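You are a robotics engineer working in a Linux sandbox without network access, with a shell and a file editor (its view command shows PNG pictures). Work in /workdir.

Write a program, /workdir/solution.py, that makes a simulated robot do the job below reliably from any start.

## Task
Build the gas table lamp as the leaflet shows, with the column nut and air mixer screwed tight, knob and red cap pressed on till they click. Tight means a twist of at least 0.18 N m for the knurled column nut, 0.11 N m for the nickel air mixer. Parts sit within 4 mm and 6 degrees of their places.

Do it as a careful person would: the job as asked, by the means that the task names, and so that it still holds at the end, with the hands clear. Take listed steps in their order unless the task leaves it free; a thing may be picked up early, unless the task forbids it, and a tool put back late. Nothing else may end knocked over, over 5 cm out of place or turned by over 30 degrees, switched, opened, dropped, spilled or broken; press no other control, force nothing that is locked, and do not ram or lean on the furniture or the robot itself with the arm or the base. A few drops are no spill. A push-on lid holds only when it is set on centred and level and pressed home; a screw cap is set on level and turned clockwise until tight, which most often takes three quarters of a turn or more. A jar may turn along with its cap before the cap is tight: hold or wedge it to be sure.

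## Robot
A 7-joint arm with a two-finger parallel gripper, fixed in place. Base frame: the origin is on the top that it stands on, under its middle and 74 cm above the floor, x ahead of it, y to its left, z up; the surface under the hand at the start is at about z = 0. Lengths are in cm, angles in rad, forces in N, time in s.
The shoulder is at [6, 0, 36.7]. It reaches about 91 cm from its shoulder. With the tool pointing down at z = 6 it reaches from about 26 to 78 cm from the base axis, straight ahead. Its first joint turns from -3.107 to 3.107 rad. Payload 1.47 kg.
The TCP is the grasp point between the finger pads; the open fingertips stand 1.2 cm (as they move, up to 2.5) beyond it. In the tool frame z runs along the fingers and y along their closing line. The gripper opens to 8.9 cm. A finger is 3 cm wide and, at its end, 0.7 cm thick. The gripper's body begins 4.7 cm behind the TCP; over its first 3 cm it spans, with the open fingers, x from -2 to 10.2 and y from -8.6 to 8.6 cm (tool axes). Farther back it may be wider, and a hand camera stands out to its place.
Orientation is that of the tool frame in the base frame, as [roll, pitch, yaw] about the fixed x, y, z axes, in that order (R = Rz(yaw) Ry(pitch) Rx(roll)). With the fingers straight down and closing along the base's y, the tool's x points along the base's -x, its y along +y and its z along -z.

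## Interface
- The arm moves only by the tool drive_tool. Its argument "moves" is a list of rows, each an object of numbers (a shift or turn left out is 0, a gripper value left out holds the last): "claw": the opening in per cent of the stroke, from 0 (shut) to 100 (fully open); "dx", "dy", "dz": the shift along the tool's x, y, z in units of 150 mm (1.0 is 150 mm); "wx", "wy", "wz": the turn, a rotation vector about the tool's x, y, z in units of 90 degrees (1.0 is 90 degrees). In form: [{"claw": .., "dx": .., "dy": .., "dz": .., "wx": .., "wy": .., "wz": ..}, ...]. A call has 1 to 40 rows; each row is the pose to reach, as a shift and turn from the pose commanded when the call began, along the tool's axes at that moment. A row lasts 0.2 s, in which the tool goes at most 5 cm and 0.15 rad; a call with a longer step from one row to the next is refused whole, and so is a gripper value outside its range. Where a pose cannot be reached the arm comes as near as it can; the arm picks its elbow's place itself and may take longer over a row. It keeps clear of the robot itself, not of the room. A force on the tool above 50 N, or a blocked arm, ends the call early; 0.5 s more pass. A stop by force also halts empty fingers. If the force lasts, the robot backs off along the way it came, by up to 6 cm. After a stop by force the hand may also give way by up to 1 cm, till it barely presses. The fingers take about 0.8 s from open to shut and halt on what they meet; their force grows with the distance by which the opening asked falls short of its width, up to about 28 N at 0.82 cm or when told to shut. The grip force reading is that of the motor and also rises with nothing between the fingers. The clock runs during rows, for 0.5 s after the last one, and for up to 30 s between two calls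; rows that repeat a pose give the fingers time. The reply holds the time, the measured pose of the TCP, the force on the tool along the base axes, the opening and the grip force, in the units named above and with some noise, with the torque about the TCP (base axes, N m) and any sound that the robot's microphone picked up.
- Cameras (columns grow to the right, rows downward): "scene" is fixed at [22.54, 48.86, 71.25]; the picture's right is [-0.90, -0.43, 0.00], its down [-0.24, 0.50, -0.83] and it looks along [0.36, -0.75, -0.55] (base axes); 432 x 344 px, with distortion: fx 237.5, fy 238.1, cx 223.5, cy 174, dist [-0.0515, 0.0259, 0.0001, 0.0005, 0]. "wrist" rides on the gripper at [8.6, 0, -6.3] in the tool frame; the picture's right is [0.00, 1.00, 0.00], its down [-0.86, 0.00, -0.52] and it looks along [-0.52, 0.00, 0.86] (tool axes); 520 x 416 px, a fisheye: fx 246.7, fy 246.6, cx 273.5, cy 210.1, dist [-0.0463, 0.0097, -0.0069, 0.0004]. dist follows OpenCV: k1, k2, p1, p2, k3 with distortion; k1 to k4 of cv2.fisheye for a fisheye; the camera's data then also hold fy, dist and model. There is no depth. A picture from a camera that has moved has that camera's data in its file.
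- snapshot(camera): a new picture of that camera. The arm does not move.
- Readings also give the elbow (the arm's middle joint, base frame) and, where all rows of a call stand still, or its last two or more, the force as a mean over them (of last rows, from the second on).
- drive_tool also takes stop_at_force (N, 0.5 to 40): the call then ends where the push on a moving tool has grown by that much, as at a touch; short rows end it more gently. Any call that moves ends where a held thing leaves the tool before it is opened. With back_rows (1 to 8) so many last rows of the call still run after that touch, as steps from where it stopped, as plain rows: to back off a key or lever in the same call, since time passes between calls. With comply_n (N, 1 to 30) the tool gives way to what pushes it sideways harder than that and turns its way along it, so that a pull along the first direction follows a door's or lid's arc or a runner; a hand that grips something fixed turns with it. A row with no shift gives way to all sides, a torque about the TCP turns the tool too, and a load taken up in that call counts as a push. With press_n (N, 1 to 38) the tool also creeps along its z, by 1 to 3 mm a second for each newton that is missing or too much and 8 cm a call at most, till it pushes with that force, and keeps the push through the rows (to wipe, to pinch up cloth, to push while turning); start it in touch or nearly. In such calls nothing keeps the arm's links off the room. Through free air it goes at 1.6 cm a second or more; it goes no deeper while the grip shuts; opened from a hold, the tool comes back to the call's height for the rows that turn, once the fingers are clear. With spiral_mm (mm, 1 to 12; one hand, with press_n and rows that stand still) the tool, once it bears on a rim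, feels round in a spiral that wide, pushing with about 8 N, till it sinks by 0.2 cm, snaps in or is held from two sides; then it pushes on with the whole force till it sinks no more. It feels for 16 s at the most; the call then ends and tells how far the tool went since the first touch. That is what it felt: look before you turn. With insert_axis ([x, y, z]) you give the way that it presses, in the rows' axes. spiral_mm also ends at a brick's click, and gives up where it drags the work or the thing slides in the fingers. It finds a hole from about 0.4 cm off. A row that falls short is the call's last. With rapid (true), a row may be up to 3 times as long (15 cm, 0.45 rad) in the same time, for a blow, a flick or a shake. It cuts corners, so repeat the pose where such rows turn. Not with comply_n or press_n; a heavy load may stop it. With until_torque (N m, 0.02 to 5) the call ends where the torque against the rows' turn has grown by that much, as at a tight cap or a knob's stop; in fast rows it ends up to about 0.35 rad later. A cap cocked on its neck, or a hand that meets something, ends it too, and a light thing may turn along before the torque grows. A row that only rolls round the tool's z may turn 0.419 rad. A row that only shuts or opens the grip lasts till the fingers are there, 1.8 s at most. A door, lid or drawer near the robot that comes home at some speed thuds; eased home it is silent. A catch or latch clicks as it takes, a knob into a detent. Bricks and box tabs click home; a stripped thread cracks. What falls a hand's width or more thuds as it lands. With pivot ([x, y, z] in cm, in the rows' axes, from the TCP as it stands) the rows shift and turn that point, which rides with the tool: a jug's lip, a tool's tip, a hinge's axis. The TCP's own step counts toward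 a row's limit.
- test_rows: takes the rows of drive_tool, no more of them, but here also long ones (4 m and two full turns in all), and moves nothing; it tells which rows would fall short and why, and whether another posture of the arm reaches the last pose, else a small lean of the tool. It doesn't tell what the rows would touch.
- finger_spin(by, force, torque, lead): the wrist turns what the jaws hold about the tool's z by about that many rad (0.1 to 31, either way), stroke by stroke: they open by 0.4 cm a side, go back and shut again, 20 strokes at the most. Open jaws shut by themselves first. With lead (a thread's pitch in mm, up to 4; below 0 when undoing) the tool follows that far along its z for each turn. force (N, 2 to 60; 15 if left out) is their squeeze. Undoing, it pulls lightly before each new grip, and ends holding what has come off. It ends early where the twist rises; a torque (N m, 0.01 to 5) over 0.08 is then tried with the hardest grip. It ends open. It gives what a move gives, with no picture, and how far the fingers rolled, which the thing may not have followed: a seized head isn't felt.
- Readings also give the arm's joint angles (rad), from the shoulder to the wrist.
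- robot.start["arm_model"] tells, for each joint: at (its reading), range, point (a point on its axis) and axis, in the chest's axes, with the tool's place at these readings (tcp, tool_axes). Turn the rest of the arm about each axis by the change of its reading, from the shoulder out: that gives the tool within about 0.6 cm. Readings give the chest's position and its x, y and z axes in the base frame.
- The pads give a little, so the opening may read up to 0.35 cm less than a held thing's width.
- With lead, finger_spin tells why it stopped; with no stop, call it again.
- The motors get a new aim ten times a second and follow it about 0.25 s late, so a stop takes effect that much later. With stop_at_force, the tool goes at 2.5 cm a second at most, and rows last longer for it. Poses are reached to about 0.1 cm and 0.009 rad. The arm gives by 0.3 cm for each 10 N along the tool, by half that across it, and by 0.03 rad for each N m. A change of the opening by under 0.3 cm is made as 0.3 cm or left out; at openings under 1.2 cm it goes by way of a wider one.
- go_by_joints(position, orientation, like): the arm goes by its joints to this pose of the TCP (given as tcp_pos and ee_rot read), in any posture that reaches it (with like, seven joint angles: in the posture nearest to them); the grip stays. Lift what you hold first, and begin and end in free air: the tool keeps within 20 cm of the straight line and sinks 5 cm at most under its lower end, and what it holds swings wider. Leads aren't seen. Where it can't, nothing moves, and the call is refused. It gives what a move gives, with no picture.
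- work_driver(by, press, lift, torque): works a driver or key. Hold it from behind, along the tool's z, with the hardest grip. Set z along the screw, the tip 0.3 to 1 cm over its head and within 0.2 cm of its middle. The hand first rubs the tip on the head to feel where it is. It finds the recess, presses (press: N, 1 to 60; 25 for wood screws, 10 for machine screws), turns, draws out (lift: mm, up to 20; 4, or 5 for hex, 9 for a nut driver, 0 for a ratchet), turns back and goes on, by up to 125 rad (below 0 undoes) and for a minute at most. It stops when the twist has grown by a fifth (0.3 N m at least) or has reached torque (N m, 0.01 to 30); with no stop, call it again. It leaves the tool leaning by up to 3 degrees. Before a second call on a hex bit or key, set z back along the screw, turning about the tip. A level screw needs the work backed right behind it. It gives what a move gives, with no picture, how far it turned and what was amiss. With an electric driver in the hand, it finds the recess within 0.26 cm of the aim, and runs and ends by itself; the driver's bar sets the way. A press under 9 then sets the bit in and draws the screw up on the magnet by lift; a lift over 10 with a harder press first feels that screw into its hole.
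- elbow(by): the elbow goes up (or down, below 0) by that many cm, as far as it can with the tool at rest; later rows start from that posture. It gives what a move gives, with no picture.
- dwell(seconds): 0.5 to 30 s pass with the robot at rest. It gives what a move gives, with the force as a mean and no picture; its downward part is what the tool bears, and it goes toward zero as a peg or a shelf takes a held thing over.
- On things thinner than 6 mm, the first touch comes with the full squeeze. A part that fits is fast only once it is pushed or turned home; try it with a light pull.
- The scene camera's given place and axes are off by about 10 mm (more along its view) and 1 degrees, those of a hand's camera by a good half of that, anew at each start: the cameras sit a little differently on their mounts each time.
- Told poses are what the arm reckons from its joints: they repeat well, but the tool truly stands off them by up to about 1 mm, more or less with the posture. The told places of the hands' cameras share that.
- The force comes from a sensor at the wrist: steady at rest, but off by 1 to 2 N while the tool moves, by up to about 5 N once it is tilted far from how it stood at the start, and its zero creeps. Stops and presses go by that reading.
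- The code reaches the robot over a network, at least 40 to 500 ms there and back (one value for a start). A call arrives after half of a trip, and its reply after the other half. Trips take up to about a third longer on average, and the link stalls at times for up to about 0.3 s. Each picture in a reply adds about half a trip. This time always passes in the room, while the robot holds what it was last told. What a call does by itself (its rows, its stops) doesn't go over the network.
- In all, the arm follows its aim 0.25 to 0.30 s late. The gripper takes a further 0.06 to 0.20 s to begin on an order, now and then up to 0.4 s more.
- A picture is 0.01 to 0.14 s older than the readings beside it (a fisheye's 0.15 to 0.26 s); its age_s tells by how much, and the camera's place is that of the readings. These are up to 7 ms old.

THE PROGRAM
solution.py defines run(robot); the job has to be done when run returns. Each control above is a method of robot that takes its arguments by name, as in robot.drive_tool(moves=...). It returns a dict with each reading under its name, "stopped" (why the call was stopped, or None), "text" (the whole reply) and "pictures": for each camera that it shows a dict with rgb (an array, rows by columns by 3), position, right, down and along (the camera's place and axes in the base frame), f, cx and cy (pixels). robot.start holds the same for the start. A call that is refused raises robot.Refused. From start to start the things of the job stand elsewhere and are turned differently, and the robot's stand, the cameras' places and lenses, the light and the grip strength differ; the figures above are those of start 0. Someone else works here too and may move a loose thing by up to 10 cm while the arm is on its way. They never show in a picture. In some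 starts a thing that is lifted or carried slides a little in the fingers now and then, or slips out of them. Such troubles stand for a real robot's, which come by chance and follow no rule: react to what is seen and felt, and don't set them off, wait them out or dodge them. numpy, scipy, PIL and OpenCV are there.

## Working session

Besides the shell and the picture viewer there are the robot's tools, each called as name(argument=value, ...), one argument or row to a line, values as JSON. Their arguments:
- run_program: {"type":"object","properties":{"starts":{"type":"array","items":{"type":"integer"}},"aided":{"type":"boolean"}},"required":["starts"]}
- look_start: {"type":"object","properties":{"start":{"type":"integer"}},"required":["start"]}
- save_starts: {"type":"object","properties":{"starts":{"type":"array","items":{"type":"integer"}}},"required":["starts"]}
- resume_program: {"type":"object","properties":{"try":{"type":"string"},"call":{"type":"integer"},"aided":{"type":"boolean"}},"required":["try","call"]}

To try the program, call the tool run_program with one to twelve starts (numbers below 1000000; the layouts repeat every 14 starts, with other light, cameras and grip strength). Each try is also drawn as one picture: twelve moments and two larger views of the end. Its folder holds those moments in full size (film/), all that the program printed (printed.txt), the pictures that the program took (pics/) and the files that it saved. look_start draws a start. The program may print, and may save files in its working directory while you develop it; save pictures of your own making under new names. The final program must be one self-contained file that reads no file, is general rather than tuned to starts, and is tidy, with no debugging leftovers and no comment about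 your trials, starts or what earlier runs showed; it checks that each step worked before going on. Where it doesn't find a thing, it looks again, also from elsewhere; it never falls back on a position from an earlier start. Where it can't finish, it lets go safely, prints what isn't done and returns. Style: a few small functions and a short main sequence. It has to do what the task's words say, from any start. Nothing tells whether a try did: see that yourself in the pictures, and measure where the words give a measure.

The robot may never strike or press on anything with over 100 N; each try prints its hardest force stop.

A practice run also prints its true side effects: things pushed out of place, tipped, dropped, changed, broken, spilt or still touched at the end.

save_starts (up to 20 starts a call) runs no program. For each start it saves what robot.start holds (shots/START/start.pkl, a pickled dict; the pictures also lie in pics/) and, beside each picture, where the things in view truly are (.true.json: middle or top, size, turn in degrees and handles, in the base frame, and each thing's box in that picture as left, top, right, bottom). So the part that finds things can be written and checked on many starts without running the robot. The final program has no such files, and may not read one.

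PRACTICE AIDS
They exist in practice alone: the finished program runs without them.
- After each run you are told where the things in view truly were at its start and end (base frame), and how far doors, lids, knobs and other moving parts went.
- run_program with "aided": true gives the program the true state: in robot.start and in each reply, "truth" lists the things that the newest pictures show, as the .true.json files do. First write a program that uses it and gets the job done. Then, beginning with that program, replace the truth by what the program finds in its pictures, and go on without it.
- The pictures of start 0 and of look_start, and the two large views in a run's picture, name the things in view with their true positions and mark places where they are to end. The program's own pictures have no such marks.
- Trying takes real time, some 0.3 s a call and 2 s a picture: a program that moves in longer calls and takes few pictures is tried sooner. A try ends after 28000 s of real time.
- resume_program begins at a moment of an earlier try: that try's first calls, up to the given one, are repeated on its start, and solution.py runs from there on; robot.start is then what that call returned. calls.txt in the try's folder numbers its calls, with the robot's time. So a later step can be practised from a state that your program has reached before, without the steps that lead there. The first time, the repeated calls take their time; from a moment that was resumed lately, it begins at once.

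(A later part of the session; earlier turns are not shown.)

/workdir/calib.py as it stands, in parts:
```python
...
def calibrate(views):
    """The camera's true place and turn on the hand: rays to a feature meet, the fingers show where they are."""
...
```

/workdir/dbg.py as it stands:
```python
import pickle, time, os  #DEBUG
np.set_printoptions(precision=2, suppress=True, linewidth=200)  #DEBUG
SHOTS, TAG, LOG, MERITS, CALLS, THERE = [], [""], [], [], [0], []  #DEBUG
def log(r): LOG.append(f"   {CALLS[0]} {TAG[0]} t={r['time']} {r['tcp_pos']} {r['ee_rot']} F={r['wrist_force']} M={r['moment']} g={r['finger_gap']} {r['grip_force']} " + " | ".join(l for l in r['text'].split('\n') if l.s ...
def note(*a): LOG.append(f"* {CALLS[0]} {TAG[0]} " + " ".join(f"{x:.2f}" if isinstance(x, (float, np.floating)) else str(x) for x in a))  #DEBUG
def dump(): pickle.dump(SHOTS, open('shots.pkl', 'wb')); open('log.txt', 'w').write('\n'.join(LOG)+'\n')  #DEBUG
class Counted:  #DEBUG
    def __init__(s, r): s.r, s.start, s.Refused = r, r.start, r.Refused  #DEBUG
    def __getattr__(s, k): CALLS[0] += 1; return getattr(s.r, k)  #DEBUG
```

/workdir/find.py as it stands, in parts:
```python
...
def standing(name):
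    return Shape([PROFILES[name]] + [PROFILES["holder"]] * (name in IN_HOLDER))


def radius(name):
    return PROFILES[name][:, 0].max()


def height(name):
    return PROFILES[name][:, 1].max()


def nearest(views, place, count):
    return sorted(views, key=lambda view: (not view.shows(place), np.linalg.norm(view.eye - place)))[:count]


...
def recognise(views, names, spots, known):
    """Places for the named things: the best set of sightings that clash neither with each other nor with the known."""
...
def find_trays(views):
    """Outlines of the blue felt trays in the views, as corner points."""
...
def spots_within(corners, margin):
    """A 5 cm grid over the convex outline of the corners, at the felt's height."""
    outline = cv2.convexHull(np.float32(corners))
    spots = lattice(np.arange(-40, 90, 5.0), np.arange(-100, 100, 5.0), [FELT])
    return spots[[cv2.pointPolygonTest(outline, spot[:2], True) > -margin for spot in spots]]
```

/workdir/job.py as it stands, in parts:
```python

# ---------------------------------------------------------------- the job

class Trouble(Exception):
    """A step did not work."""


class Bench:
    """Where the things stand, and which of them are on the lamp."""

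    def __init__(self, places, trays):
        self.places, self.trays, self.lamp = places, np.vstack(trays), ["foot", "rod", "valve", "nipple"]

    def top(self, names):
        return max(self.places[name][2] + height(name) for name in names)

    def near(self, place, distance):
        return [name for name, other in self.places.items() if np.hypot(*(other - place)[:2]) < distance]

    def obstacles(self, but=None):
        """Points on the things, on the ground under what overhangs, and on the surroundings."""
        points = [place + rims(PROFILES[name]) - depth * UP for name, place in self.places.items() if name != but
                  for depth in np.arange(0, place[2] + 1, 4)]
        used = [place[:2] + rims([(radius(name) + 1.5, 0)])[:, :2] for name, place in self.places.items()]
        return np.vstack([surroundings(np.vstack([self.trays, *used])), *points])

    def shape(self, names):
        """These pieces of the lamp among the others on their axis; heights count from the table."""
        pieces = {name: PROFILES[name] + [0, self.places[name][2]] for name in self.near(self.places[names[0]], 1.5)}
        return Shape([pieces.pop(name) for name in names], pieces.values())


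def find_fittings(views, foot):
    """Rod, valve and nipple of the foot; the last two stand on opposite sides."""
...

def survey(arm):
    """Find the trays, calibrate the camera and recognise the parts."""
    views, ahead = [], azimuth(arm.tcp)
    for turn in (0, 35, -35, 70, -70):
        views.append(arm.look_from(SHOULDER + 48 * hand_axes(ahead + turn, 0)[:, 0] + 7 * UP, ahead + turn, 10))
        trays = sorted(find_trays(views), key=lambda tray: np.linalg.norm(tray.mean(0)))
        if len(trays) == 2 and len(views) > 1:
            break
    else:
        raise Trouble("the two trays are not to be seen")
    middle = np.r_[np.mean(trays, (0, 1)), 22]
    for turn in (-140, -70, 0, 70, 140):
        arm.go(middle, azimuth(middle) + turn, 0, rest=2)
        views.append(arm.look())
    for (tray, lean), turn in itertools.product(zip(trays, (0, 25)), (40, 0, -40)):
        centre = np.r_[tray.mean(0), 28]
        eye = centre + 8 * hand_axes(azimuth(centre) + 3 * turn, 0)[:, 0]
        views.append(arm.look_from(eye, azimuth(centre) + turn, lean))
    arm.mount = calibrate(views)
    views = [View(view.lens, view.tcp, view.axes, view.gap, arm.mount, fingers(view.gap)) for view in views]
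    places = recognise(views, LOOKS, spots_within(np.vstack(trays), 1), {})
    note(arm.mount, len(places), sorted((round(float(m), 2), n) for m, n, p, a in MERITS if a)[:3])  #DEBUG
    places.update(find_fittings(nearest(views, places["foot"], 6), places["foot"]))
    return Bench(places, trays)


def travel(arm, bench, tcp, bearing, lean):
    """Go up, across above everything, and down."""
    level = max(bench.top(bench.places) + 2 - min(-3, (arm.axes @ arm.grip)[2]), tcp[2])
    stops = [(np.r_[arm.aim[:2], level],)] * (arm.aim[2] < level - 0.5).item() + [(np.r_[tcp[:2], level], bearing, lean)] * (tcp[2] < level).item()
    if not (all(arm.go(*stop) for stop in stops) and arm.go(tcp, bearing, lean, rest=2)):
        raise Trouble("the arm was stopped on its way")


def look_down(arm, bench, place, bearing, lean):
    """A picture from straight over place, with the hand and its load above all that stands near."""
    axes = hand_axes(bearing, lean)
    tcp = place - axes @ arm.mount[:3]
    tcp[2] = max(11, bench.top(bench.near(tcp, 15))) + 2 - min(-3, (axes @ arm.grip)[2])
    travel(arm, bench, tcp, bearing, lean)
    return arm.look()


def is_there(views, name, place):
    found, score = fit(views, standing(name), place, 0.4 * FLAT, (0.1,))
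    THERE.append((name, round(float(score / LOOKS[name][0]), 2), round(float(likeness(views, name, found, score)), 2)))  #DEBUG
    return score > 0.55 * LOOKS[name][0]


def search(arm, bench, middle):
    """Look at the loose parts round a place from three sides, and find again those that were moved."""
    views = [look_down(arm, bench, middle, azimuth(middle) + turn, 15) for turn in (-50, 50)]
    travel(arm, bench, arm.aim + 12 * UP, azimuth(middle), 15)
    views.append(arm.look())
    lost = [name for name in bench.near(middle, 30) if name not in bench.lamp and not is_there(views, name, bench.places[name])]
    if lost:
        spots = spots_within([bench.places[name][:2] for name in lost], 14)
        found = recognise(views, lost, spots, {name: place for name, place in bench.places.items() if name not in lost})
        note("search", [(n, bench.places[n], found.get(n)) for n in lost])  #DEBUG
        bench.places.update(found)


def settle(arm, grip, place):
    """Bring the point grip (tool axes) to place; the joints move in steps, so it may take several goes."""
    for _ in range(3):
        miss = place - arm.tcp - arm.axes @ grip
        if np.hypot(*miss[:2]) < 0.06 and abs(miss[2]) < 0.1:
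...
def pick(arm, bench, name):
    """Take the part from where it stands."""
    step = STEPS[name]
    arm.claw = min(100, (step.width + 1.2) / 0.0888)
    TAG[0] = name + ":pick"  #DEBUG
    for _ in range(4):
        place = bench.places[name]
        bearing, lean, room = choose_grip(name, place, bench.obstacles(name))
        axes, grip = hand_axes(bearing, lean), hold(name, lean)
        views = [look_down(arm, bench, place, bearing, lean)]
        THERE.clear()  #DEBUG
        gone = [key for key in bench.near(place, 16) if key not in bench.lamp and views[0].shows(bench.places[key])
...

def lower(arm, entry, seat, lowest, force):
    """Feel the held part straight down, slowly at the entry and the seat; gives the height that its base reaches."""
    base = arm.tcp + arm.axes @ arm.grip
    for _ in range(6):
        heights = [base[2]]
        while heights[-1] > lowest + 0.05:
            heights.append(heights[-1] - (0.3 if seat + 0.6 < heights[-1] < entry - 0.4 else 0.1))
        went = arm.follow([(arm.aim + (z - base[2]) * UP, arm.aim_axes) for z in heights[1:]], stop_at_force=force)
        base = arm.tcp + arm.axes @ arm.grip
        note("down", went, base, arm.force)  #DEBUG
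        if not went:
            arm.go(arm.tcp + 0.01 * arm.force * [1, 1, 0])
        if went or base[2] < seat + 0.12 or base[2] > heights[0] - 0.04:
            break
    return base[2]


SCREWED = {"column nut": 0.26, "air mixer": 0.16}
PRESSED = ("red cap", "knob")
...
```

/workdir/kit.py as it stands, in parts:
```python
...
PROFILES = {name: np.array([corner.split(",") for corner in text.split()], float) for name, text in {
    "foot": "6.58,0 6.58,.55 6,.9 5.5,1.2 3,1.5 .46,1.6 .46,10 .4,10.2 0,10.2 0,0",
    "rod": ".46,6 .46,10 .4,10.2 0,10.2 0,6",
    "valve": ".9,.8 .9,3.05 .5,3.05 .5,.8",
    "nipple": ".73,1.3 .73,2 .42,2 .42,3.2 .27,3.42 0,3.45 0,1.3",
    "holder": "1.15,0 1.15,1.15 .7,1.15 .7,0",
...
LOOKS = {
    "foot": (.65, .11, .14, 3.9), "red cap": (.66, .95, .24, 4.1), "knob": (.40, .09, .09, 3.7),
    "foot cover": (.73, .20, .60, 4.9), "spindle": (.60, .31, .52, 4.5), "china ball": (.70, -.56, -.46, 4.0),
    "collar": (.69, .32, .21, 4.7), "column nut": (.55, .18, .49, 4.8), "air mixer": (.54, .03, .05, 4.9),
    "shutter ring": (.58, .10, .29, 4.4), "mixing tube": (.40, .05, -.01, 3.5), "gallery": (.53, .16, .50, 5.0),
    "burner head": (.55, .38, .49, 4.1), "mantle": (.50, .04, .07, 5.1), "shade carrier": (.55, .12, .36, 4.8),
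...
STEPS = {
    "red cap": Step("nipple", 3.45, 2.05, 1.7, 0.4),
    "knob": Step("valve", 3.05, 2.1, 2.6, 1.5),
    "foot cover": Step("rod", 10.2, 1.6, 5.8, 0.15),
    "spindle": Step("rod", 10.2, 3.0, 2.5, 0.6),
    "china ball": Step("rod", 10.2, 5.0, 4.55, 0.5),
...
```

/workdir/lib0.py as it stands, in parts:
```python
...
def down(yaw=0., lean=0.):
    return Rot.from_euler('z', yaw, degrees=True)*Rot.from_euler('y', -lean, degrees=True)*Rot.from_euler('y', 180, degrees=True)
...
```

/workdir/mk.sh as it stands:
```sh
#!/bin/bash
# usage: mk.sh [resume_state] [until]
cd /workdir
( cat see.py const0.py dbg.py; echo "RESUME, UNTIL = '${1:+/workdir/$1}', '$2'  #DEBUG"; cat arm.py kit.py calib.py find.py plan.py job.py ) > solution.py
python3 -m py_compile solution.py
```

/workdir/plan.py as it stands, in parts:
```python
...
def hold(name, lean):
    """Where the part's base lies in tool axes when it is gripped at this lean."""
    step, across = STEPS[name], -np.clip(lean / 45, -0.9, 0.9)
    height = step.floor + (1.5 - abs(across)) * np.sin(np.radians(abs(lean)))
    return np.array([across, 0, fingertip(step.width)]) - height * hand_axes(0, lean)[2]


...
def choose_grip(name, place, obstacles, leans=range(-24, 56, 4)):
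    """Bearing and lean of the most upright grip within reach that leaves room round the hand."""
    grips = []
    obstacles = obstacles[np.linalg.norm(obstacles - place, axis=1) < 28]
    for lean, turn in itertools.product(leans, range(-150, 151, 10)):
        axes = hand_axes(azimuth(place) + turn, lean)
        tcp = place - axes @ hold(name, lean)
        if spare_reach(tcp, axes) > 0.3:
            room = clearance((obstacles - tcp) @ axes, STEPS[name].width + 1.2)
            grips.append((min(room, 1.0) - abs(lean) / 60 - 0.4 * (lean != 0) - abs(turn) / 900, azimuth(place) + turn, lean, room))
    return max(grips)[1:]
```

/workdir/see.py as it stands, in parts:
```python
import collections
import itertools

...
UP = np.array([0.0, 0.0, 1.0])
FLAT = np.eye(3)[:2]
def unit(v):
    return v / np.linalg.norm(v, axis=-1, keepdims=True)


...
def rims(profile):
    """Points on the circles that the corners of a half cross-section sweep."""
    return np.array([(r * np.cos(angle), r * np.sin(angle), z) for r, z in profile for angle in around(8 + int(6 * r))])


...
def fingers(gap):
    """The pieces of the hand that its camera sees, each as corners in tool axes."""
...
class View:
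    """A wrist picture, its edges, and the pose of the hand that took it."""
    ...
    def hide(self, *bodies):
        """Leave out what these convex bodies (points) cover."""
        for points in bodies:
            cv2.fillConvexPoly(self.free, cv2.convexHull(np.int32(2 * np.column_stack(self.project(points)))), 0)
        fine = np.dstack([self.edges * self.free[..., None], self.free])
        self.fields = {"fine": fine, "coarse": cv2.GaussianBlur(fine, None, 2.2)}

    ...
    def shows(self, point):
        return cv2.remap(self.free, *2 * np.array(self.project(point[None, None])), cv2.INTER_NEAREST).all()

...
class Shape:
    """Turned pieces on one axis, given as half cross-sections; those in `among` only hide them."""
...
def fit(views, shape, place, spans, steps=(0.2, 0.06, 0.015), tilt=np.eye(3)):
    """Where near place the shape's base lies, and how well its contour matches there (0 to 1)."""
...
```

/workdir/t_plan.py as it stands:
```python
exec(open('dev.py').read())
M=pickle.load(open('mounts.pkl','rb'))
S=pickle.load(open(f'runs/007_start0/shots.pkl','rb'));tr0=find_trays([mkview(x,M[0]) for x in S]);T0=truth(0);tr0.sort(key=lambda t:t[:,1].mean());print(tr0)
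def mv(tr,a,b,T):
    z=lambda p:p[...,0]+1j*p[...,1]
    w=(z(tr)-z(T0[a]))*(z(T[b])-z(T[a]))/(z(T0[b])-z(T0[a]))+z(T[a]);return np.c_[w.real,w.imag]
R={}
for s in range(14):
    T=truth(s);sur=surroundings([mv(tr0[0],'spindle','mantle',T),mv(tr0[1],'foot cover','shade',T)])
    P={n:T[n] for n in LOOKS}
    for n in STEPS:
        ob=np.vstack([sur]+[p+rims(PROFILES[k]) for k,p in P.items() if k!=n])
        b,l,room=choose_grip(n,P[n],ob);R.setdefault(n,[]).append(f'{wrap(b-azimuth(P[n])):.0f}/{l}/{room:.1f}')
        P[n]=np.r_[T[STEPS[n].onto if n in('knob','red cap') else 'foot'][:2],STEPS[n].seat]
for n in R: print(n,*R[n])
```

View /workdir/v/a.png

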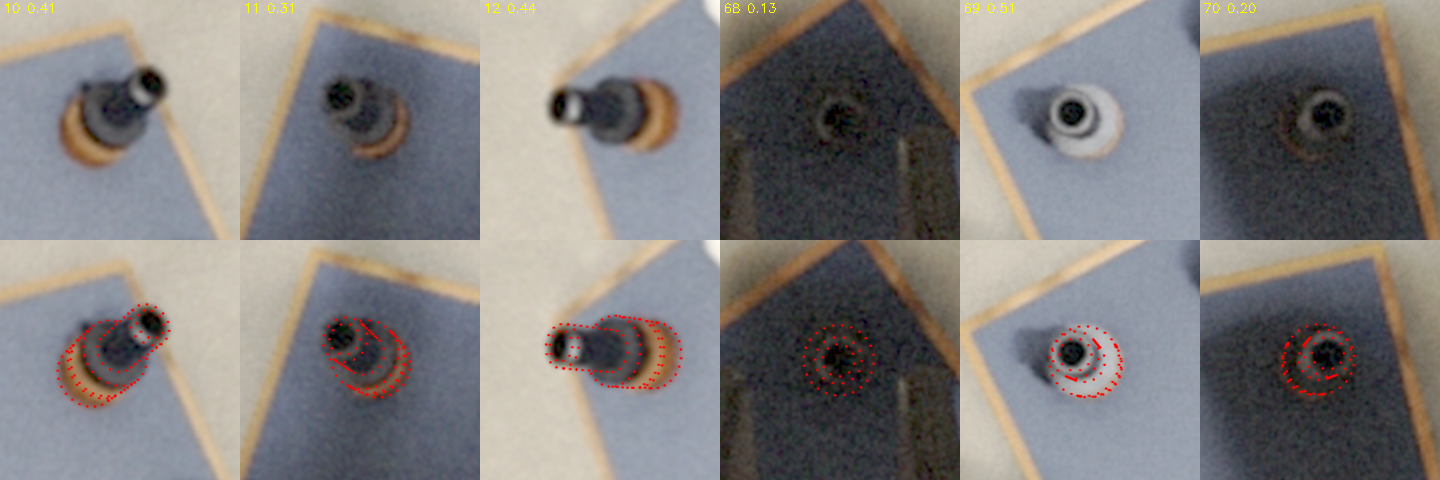

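```bash
cd /workdir && cat > arm.py <<'E'

# ---------------------------------------------------------------- the arm

class Trouble(Exception):
    """A step did not work."""


def hand_axes(bearing, lean):
    """Tool axes with the camera's side toward bearing and the fingers leaning that way (degrees)."""
    return Rotation.from_euler("xyz", [180, -lean, bearing], degrees=True).as_matrix()


def wrap(degrees):
    return (degrees + 180) % 360 - 180


def azimuth(point):
    return np.degrees(np.arctan2(point[1] - SHOULDER[1], point[0] - SHOULDER[0]))


def spare_reach(tcp, axes):
    """How far the wrist stays within the arm's reach and off its column in this pose."""
    x, y, _ = (SHOULDER - tcp) @ axes
    wrist = tcp + axes @ [*7.6 * unit(np.array([x, y])), -24.7] - SHOULDER
    return min(64.7 - np.linalg.norm(wrist), np.hypot(*wrist[:2]) - 15)


def within_reach(tcp, axes):
    outward = (tcp - SHOULDER) * [1, 1, 0]
    while spare_reach(tcp, axes) < 0:
        tcp = tcp + 0.05 * unit(outward) * np.sign(40 - np.linalg.norm(outward))
    return tcp


class Arm:
    """Moves in base coordinates. aim is the pose commanded, grip the base of the held part in tool axes."""

    def __init__(self, robot):
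        self.robot, self.mount, self.opening, self.grip, self.clicks = robot, MOUNT, OPEN, np.zeros(3), 0
        self.read(robot.start)

    def read(self, reply):
        self.stopped, self.gap, self.joints = reply.get("stopped"), reply["finger_gap"], reply["joint angles"]
        self.tcp, self.force = np.array(reply["tcp_pos"]), np.array(reply["wrist_force"])
        self.axes = Rotation.from_euler("xyz", reply["ee_rot"]).as_matrix()
        self.aim, self.aim_axes = self.tcp, self.axes
        self.bearing = np.degrees(np.arctan2(self.axes[0, 1], -self.axes[1, 1]))
        self.lean = np.degrees(np.arcsin(self.axes[2, 0]))
        self.clicks += bool(re.search("heard:.*(snap|click)", reply["text"]))
        log(reply)  #DEBUG

    def base(self):
        return self.tcp + self.axes @ self.grip

    def follow(self, poses, **options):
        """Drive through the poses, one a row; False if the arm was stopped on the way."""
        for first in range(0, len(poses), 40):
            start, rows = self.aim, []
            for tcp, axes in poses[first:first + 40]:
                turn = Rotation.from_matrix(self.aim_axes.T @ axes).as_rotvec() / (np.pi / 2)
                row = (100 * self.opening / OPEN, *(tcp - start) @ self.aim_axes / 15, *turn)
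                rows.append(dict(zip(("claw", "dx", "dy", "dz", "wx", "wy", "wz"), map(float, row))))
            self.read(self.robot.drive_tool(moves=rows, **options))
            if self.stopped and "stop_at_force" in options:
                way = unit(tcp - start)
                self.aim, self.aim_axes = start + way * (way @ (self.tcp - GIVE * self.force - start)), axes
            if self.stopped or np.linalg.norm(self.tcp - GIVE * self.force - tcp) > 0.8 or "press_n" in options:
                return False
            trust = 0.2 * (np.linalg.norm(self.force) < 2)
            self.aim = tcp + trust * (self.tcp - tcp)
            self.aim_axes = axes @ (Rotation.from_matrix(axes.T @ self.axes) ** trust).as_matrix()
        return True

    def go(self, tcp, bearing=None, lean=None, step=4.0, rest=0, **options):
        """Move along a line, bent where it leaves the reach; the wrist turns within its range."""
        turn = lift = 0
        if bearing is not None:
            out, back = azimuth(tcp), azimuth(self.tcp)
            turn = wrap(bearing - out) - wrap(self.bearing - back) + wrap(out - back)
            lift = lean - self.lean
        count = int(max(np.linalg.norm(tcp - self.aim) / step, np.hypot(turn, lift) / 7)) + 1
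        poses = []
        for left in 1 - np.arange(1, count + 1) / count:
            axes = self.aim_axes if bearing is None else hand_axes(bearing - left * turn, lean - left * lift)
            poses.append((within_reach(tcp + left * (self.aim - tcp), axes), axes))
        return self.follow(poses + poses[-1:] * rest, **options)

    def jaws(self, opening):
        self.opening = opening
        self.follow([(self.aim, self.aim_axes)])

    def unwind(self):
        """Go back to the plain posture where the first and third joints have turned against each other."""
        if abs(self.joints[2]) > 1.0:
            self.go(self.aim + 6 * UP)
            like = [np.radians(azimuth(self.tcp)), self.joints[1] * np.cos(self.joints[2]), 0, *self.joints[3:]]
            angles = Rotation.from_matrix(self.axes).as_euler("xyz")
            self.read(self.robot.go_by_joints(position=self.tcp.tolist(), orientation=angles.tolist(), like=list(map(float, like))))
            note("unwound")  #DEBUG

    def look(self):
        reply = self.robot.snapshot(camera="wrist")
        SHOTS.append((TAG[0], reply["pictures"]["wrist"], self.tcp, self.axes, self.gap, self.mount, self.grip, reply.get("truth")))  #DEBUG
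        return View(reply["pictures"]["wrist"], self.tcp, self.axes, self.gap, self.mount, fingers(self.gap))
E
cat > const0.py <<'E'
SHOULDER = np.array([6.0, 0.0, 36.7])
OPEN = 8.88
GIVE = 0.03
MOUNT = np.r_[8.6, 0.0, -6.35, Rotation.from_euler("xyz", [-31.15, 0, 90], degrees=True).as_rotvec()]
E
sed -i 's/^import itertools/import itertools\nimport re/' see.py
python3 - <<'E'
s=open('/workdir/dbg.py').read()
s=s.replace("M={r['moment']} g=","M={r['moment']} J={[round(q,2) for q in r['joint angles']]} g=");open('/workdir/dbg.py','w').write(s)
s=open('/workdir/plan.py').read()
s=s.replace("if spare_reach(tcp, axes) > 0.3:","if spare_reach(tcp, axes) > 0.3 and (lean == 0 or abs(turn) <= 50):");open('/workdir/plan.py','w').write(s)
s=open('/workdir/job.py').read()
a=s.index('class Bench');b=s.index('def survey')
open('/workdir/job.py','w').write('''
# ---------------------------------------------------------------- the job

'''+s[a:b].replace("return max(self.places[name][2] + height(name) for name in names)","return max([11] + [self.places[name][2] + height(name) for name in names])")+'''def travel(arm, bench, tcp, bearing, lean):
    """Go up, across above everything, and down."""
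    level = max(bench.top(bench.places) + 2 - min(-3, (arm.axes @ arm.grip)[2]), tcp[2])
    if arm.aim[2] < level - 0.5:
        glide(arm, np.r_[arm.aim[:2], level])
    arm.unwind()
    if tcp[2] < level:
        glide(arm, np.r_[tcp[:2], level], bearing, lean)
    glide(arm, tcp, bearing, lean, rest=2)


def glide(arm, *pose, **options):
    if not arm.go(*pose, **options):
        raise Trouble(f"the arm fell short ({arm.stopped})")


def look_round(arm, bench, spot, turns, lean=0):
    """Pictures of a spot from several sides."""
    views = []
    for bearing in azimuth(spot) + np.array(turns):
        tcp = np.r_[spot[:2], max(22, bench.top(bench.places) + 5)] + 5 * hand_axes(bearing, 0)[:, 0]
        travel(arm, bench, tcp, bearing, lean)
        views.append(arm.look())
    return views


def look_down(arm, bench, place, bearing, lean, aside=0):
    """A picture from straight over place or beside it, with the hand and its load above all that stands near."""
    axes = hand_axes(bearing, lean)
    tcp = within_reach(place - axes @ (arm.mount[:3] + [0, aside, 0]), axes)
    tcp[2] = bench.top(bench.near(tcp, 17)) + 2 - min(-3, (axes @ arm.grip)[2])
    travel(arm, bench, tcp, bearing, lean)
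    return arm.look()


def survey(arm):
    """Find the trays, calibrate the camera and recognise the parts."""
    views, ahead = [], azimuth(arm.tcp)
    for bearing in ahead + np.array([0, 35, -35, 70, -70]):
        glide(arm, SHOULDER + 41 * hand_axes(bearing, 0)[:, 0], bearing, 10, rest=2)
        views.append(arm.look())
        trays = sorted(find_trays(views), key=lambda tray: np.linalg.norm(tray.mean(0)))
        if len(trays) == 2 and len(views) > 1:
            break
    else:
        raise Trouble("the two trays are not to be seen")
    bench = Bench({}, trays)
    views += look_round(arm, bench, trays[0].mean(0), (110, 0, -110))
    views += look_round(arm, bench, np.mean(trays, (0, 1)), (-130, -45, 45, 130), 15)
    views += look_round(arm, bench, trays[1].mean(0), (110, 0, -110))
    arm.mount = calibrate(views)
    views = [View(view.lens, view.tcp, view.axes, view.gap, arm.mount, fingers(view.gap)) for view in views]
    bench.places = recognise(views, LOOKS, spots_within(bench.trays, 1), {})
    note(arm.mount, len(bench.places), sorted((round(float(m), 2), n) for m, n, p, a in MERITS if a)[:3])  #DEBUG
    bench.places.update(find_fittings(nearest(views, bench.places["foot"], 6), bench.places["foot"]))
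    return bench


def is_there(views, name, place, share=0.55):
    score = fit(views, standing(name), place, 0.4 * FLAT, (0.1,))[1]
    THERE.append(f"{name} {score / LOOKS[name][0]:.2f}")  #DEBUG
    return score > share * LOOKS[name][0]


def search(arm, bench, spot):
    """Look at the loose parts round a spot, and find again those that were moved."""
    arm.opening = OPEN
    views = look_round(arm, bench, spot, (-100, 0, 100))
    lost = [name for name in bench.near(spot, 28) if name not in bench.lamp and not is_there(views, name, bench.places[name])]
    if lost:
        spots = spots_within([bench.places[name][:2] for name in lost], 14)
        found = recognise(views, lost, spots, {name: place for name, place in bench.places.items() if name not in lost})
        note("search", [(n, bench.places[n], found.get(n)) for n in lost], [(n, round(float(m), 2)) for m, n, p, a in MERITS if a])  #DEBUG
        bench.places.update(found)


def settle(arm, place):
    """Bring the held part's base to place; the joints move in steps, so it may take several goes."""
    for _ in range(3):
        miss = place - arm.base()
        if np.hypot(*miss[:2]) < 0.06 and abs(miss[2]) < 0.1:
            break
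        glide(arm, arm.aim + miss * (1 if np.linalg.norm(miss) > 0.3 else 0.7), step=1.0, rest=1)


def hover(arm, tcp, bearing, lean):
    if arm.aim[2] > tcp[2] + 1:
        glide(arm, np.r_[tcp[:2], arm.aim[2]])
    glide(arm, tcp, bearing, lean, rest=2)
    return arm.look()


def approach(arm, bench, name):
    """Bring the open hand over a part, following it if it was moved; gives the grip's bearing and lean."""
    doubted = None
    for attempt in range(5):
        place = bench.places[name]
        bearing, lean, room = choose_grip(name, place, bench.obstacles(name))
        arm.opening, views = OPEN, []
        THERE.clear()  #DEBUG
        for aside in (0, 9, -9):
            views.append(look_down(arm, bench, place, bearing, lean, aside))
            seen = is_there(views[-1:], name, place)
            if seen:
                break
        neighbours = [key for key in bench.near(place, 15) if key not in bench.lamp and views[0].shows(bench.places[key])]
        if not seen or not attempt and not all(is_there(views, key, bench.places[key], 0.3) for key in neighbours):
            note("there", *THERE)  #DEBUG
            search(arm, bench, place)
            continue
        arm.opening = STEPS[name].width + 1.2
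        rise = (height(name) - STEPS[name].floor + 2.5) * UP
        views.append(hover(arm, place + rise - hand_axes(bearing, lean) @ hold(name, lean), bearing, lean))
        note(bearing, lean, room, place, "single", *[x for vs in (views[-2:-1], views[-1:]) for x in fit(vs, standing(name), place, 0.4 * FLAT)])  #DEBUG
        if is_there(views[-1:], name, place, 0.4) or place is doubted:
            bench.places[name] = fit(views, standing(name), place, 0.4 * FLAT, (0.06, 0.015))[0]
            note("there", *THERE)  #DEBUG
            return bearing, lean
        note("doubt", *THERE)  #DEBUG
        doubted = place
    raise Trouble(f"the {name} is not to be found")


def pick(arm, bench, name):
    """Take the part from where it stands."""
    TAG[0] = name + ":pick"  #DEBUG
    bearing, lean = approach(arm, bench, name)
    place = bench.places[name]
    tcp = place - hand_axes(bearing, lean) @ hold(name, lean)
    glide(arm, tcp + 0.5 * UP, bearing, lean, step=0.4, stop_at_force=6)
    arm.go(tcp, bearing, lean, step=0.15, rest=1, stop_at_force=4)
    arm.jaws(0)
    note("gap", arm.gap, "grip", (place - arm.tcp) @ arm.axes)  #DEBUG
    if abs(arm.gap - STEPS[name].width) > 0.5:
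        raise Trouble(f"the fingers missed the {name}")
    arm.grip = (place - arm.tcp) @ arm.axes * [1, 0, 1]
    del bench.places[name]
    glide(arm, arm.aim + 4 * UP, step=0.6)
    if place[0] - radius(name) < 15 and abs(place[1]) < 20:
        glide(arm, arm.aim + [15 + radius(name) - place[0], 0, 0], step=1.0)
    return lean


def put(arm, bench, name, lean):
    step, grip = STEPS[name], arm.grip
    axis = bench.places[step.onto] * [1, 1, 0]
    bearing, lean, room = choose_grip(name, axis + step.seat * UP, bench.obstacles(), [lean])
    stack = bench.near(axis, 1.5)
    top = max(bench.places[key][2] + height(key) for key in stack)
    TAG[0] = name + ":put"  #DEBUG
    views = [look_down(arm, bench, axis, bearing, lean), hover(arm, axis + (top + 2) * UP - hand_axes(bearing, lean) @ grip, bearing, lean)]
    seen, score = fit(views[1:], Shape([PROFILES[name]]), arm.base(), 0.4 * FLAT)
    note(bearing, room, "seen", (seen - arm.base()) @ arm.axes, score, "gap", arm.gap, [((t['centre'] - arm.base() - height(name) / 2 * UP) @ arm.axes, t['tilt']) for t in SHOTS[-1][7] or [] if t['name'].endswith(name.split()[-1])])  #DEBUG
    if abs(arm.gap - step.width) > 0.5:
        raise Trouble("lost")
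    for view in views:
        view.hide(view.tcp + view.axes @ grip + rims(PROFILES[name]) * [1.05, 1.05, 1] - 0.05 * UP)
    whole, score = fit(views, bench.shape(stack), axis, 0.8 * FLAT)
    if score < 0.15:
        raise Trouble("lamp moved")
    shape = bench.shape([step.onto])
    axis, score2 = fit(views, shape, whole, np.diag([0.12, 0.12, 0.3]), (0.06, 0.015))
    note("whole", whole, score, "mate", axis, score2, "single", *[x for vs in (views[:1], views[1:]) for x in fit(vs, shape, whole, 0.2 * FLAT, (0.06, 0.015))])  #DEBUG
    axis[2] = 0
    TAG[0] = name + ":lower"  #DEBUG
    arm.clicks = 0
    if top > step.entry + 1.5:
        settle(arm, axis + (step.entry + 1.2) * UP)
    settle(arm, axis + (step.entry + 0.4) * UP)
    goal = 3.5 if name == "foot cover" else step.seat
    rest = lower(arm, step.entry, goal, goal - 0.5 * (name != "foot cover"), 14 if name in PRESSED else 6)
    if rest > step.entry - 0.15:
        arm.look()
        arm.follow([(arm.aim, arm.aim_axes)] * 3, press_n=6, spiral_mm=3, insert_axis=[float(v) for v in -arm.aim_axes[2]])
        rest = lower(arm, step.entry, goal, goal - 0.5 * (name != "foot cover"), 14 if name in PRESSED else 6)
    note("rest", arm.base() - axis - goal * UP)  #DEBUG
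    if rest > goal + 0.9:
        arm.look()
        raise Trouble("not seated")
    if name in SCREWED:
        for _ in range(4):
            arm.read(arm.robot.finger_spin(by=30, force=15, torque=SCREWED[name], lead=1.0))
            if arm.stopped: break
    arm.jaws(step.width + 1.0)
    arm.grip = np.zeros(3)
    bench.places[name] = axis + {"column nut": 9.0, "air mixer": 10.6}.get(name, step.seat) * UP
    bench.lamp.append(name)
    TAG[0] = name + ":check"  #DEBUG
    arm.go(arm.aim + (max(top - step.seat, height(name)) - step.floor + 2) * UP, step=1.0, rest=2)
    if name in PRESSED:
        TAG[0] = name + ":press"  #DEBUG
        arm.opening = 0
        touch = axis + (rest + height(name) + 2.45) * UP
        arm.go(touch + 1.5 * UP, bearing, 0, rest=4)
        settle(arm, touch + 0.4 * UP)
        arm.go(arm.aim - 1.2 * UP, step=0.1, stop_at_force=4)
        note("touch", arm.tcp - touch)  #DEBUG
        for _ in range(10):
            if arm.clicks and arm.force[2] > 15 or arm.force[2] > 40:
                break
            arm.go(arm.aim - min(0.3, GIVE * (43 - arm.force[2])) * UP, step=0.1)
            note("pressed", arm.tcp - touch, arm.force, arm.clicks)  #DEBUG
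        arm.go(touch + 3 * UP, step=0.5, rest=2)
    note("check", *fit([arm.look()], bench.shape([name]), axis, [0.6 * UP, 0.3 * arm.axes[:, 1]]), [(t['foot_top_z'], t['tilt']) for t in SHOTS[-1][7] or [] if t['name'].endswith(name.split()[-1])])  #DEBUG


'''+s[s.index('def lower('):].replace('arm.claw','arm.opening'))
E
./mk.sh; sed -i 's/for s in range(14):/for s in (9,4,13,0):/; s/sur=surroundings(\(.*\))$/sur=surroundings(np.vstack(\1))/' t_plan.py; python3 t_plan.py
```

```text
[array([[ 16. , -76. ],
       [ 16. , -51.5],
       [ 43. , -51.5],
       [ 43. , -76. ]]), array([[ 42.146, -29.183],
       [ 15.256, -26.195],
       [ 18.055,  -1.006],
       [ 44.945,  -3.994]])]
red cap 0/16/1.0 -150/0/1.2 0/16/1.1 0/16/1.0
knob 0/8/1.1 50/0/1.2 0/12/1.3 0/12/1.4
foot cover 10/0/1.0 20/0/1.1 0/0/1.1 20/0/1.1
spindle 0/0/1.5 0/0/1.1 0/0/1.7 0/0/1.8
china ball -110/0/1.1 -110/0/1.2 -110/0/1.2 -110/0/1.3
collar 0/0/1.1 0/0/1.3 0/0/1.0 0/0/1.5
column nut 0/0/1.1 0/0/1.6 10/0/1.0 0/0/1.5
air mixer 0/0/3.2 0/0/3.1 0/0/3.0 0/0/2.6
shutter ring 0/0/3.4 0/0/3.1 0/0/3.2 0/0/3.3
mixing tube -10/24/1.5 0/12/1.8 30/36/2.0 -20/28/1.2
gallery 0/0/2.3 0/0/3.0 0/0/2.4 0/0/3.1
burner head 0/0/2.9 0/0/2.9 0/0/2.9 0/0/2.9
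mantle 0/16/1.3 20/8/1.2 0/24/1.6 0/20/1.8
shade carrier 0/-16/1.0 -20/-16/1.5 0/-12/1.5 -10/-12/1.4
chimney 0/0/2.7 0/0/2.4 0/4/2.5 0/0/2.6
shade 0/0/3.2 0/0/2.9 0/0/2.8 0/0/3.1
shade crown -90/0/1.0 -110/0/1.1 -100/0/1.0 0/0/1.1
smoke cowl 0/0/3.4 0/0/3.7 0/0/3.4 0/0/3.7
```

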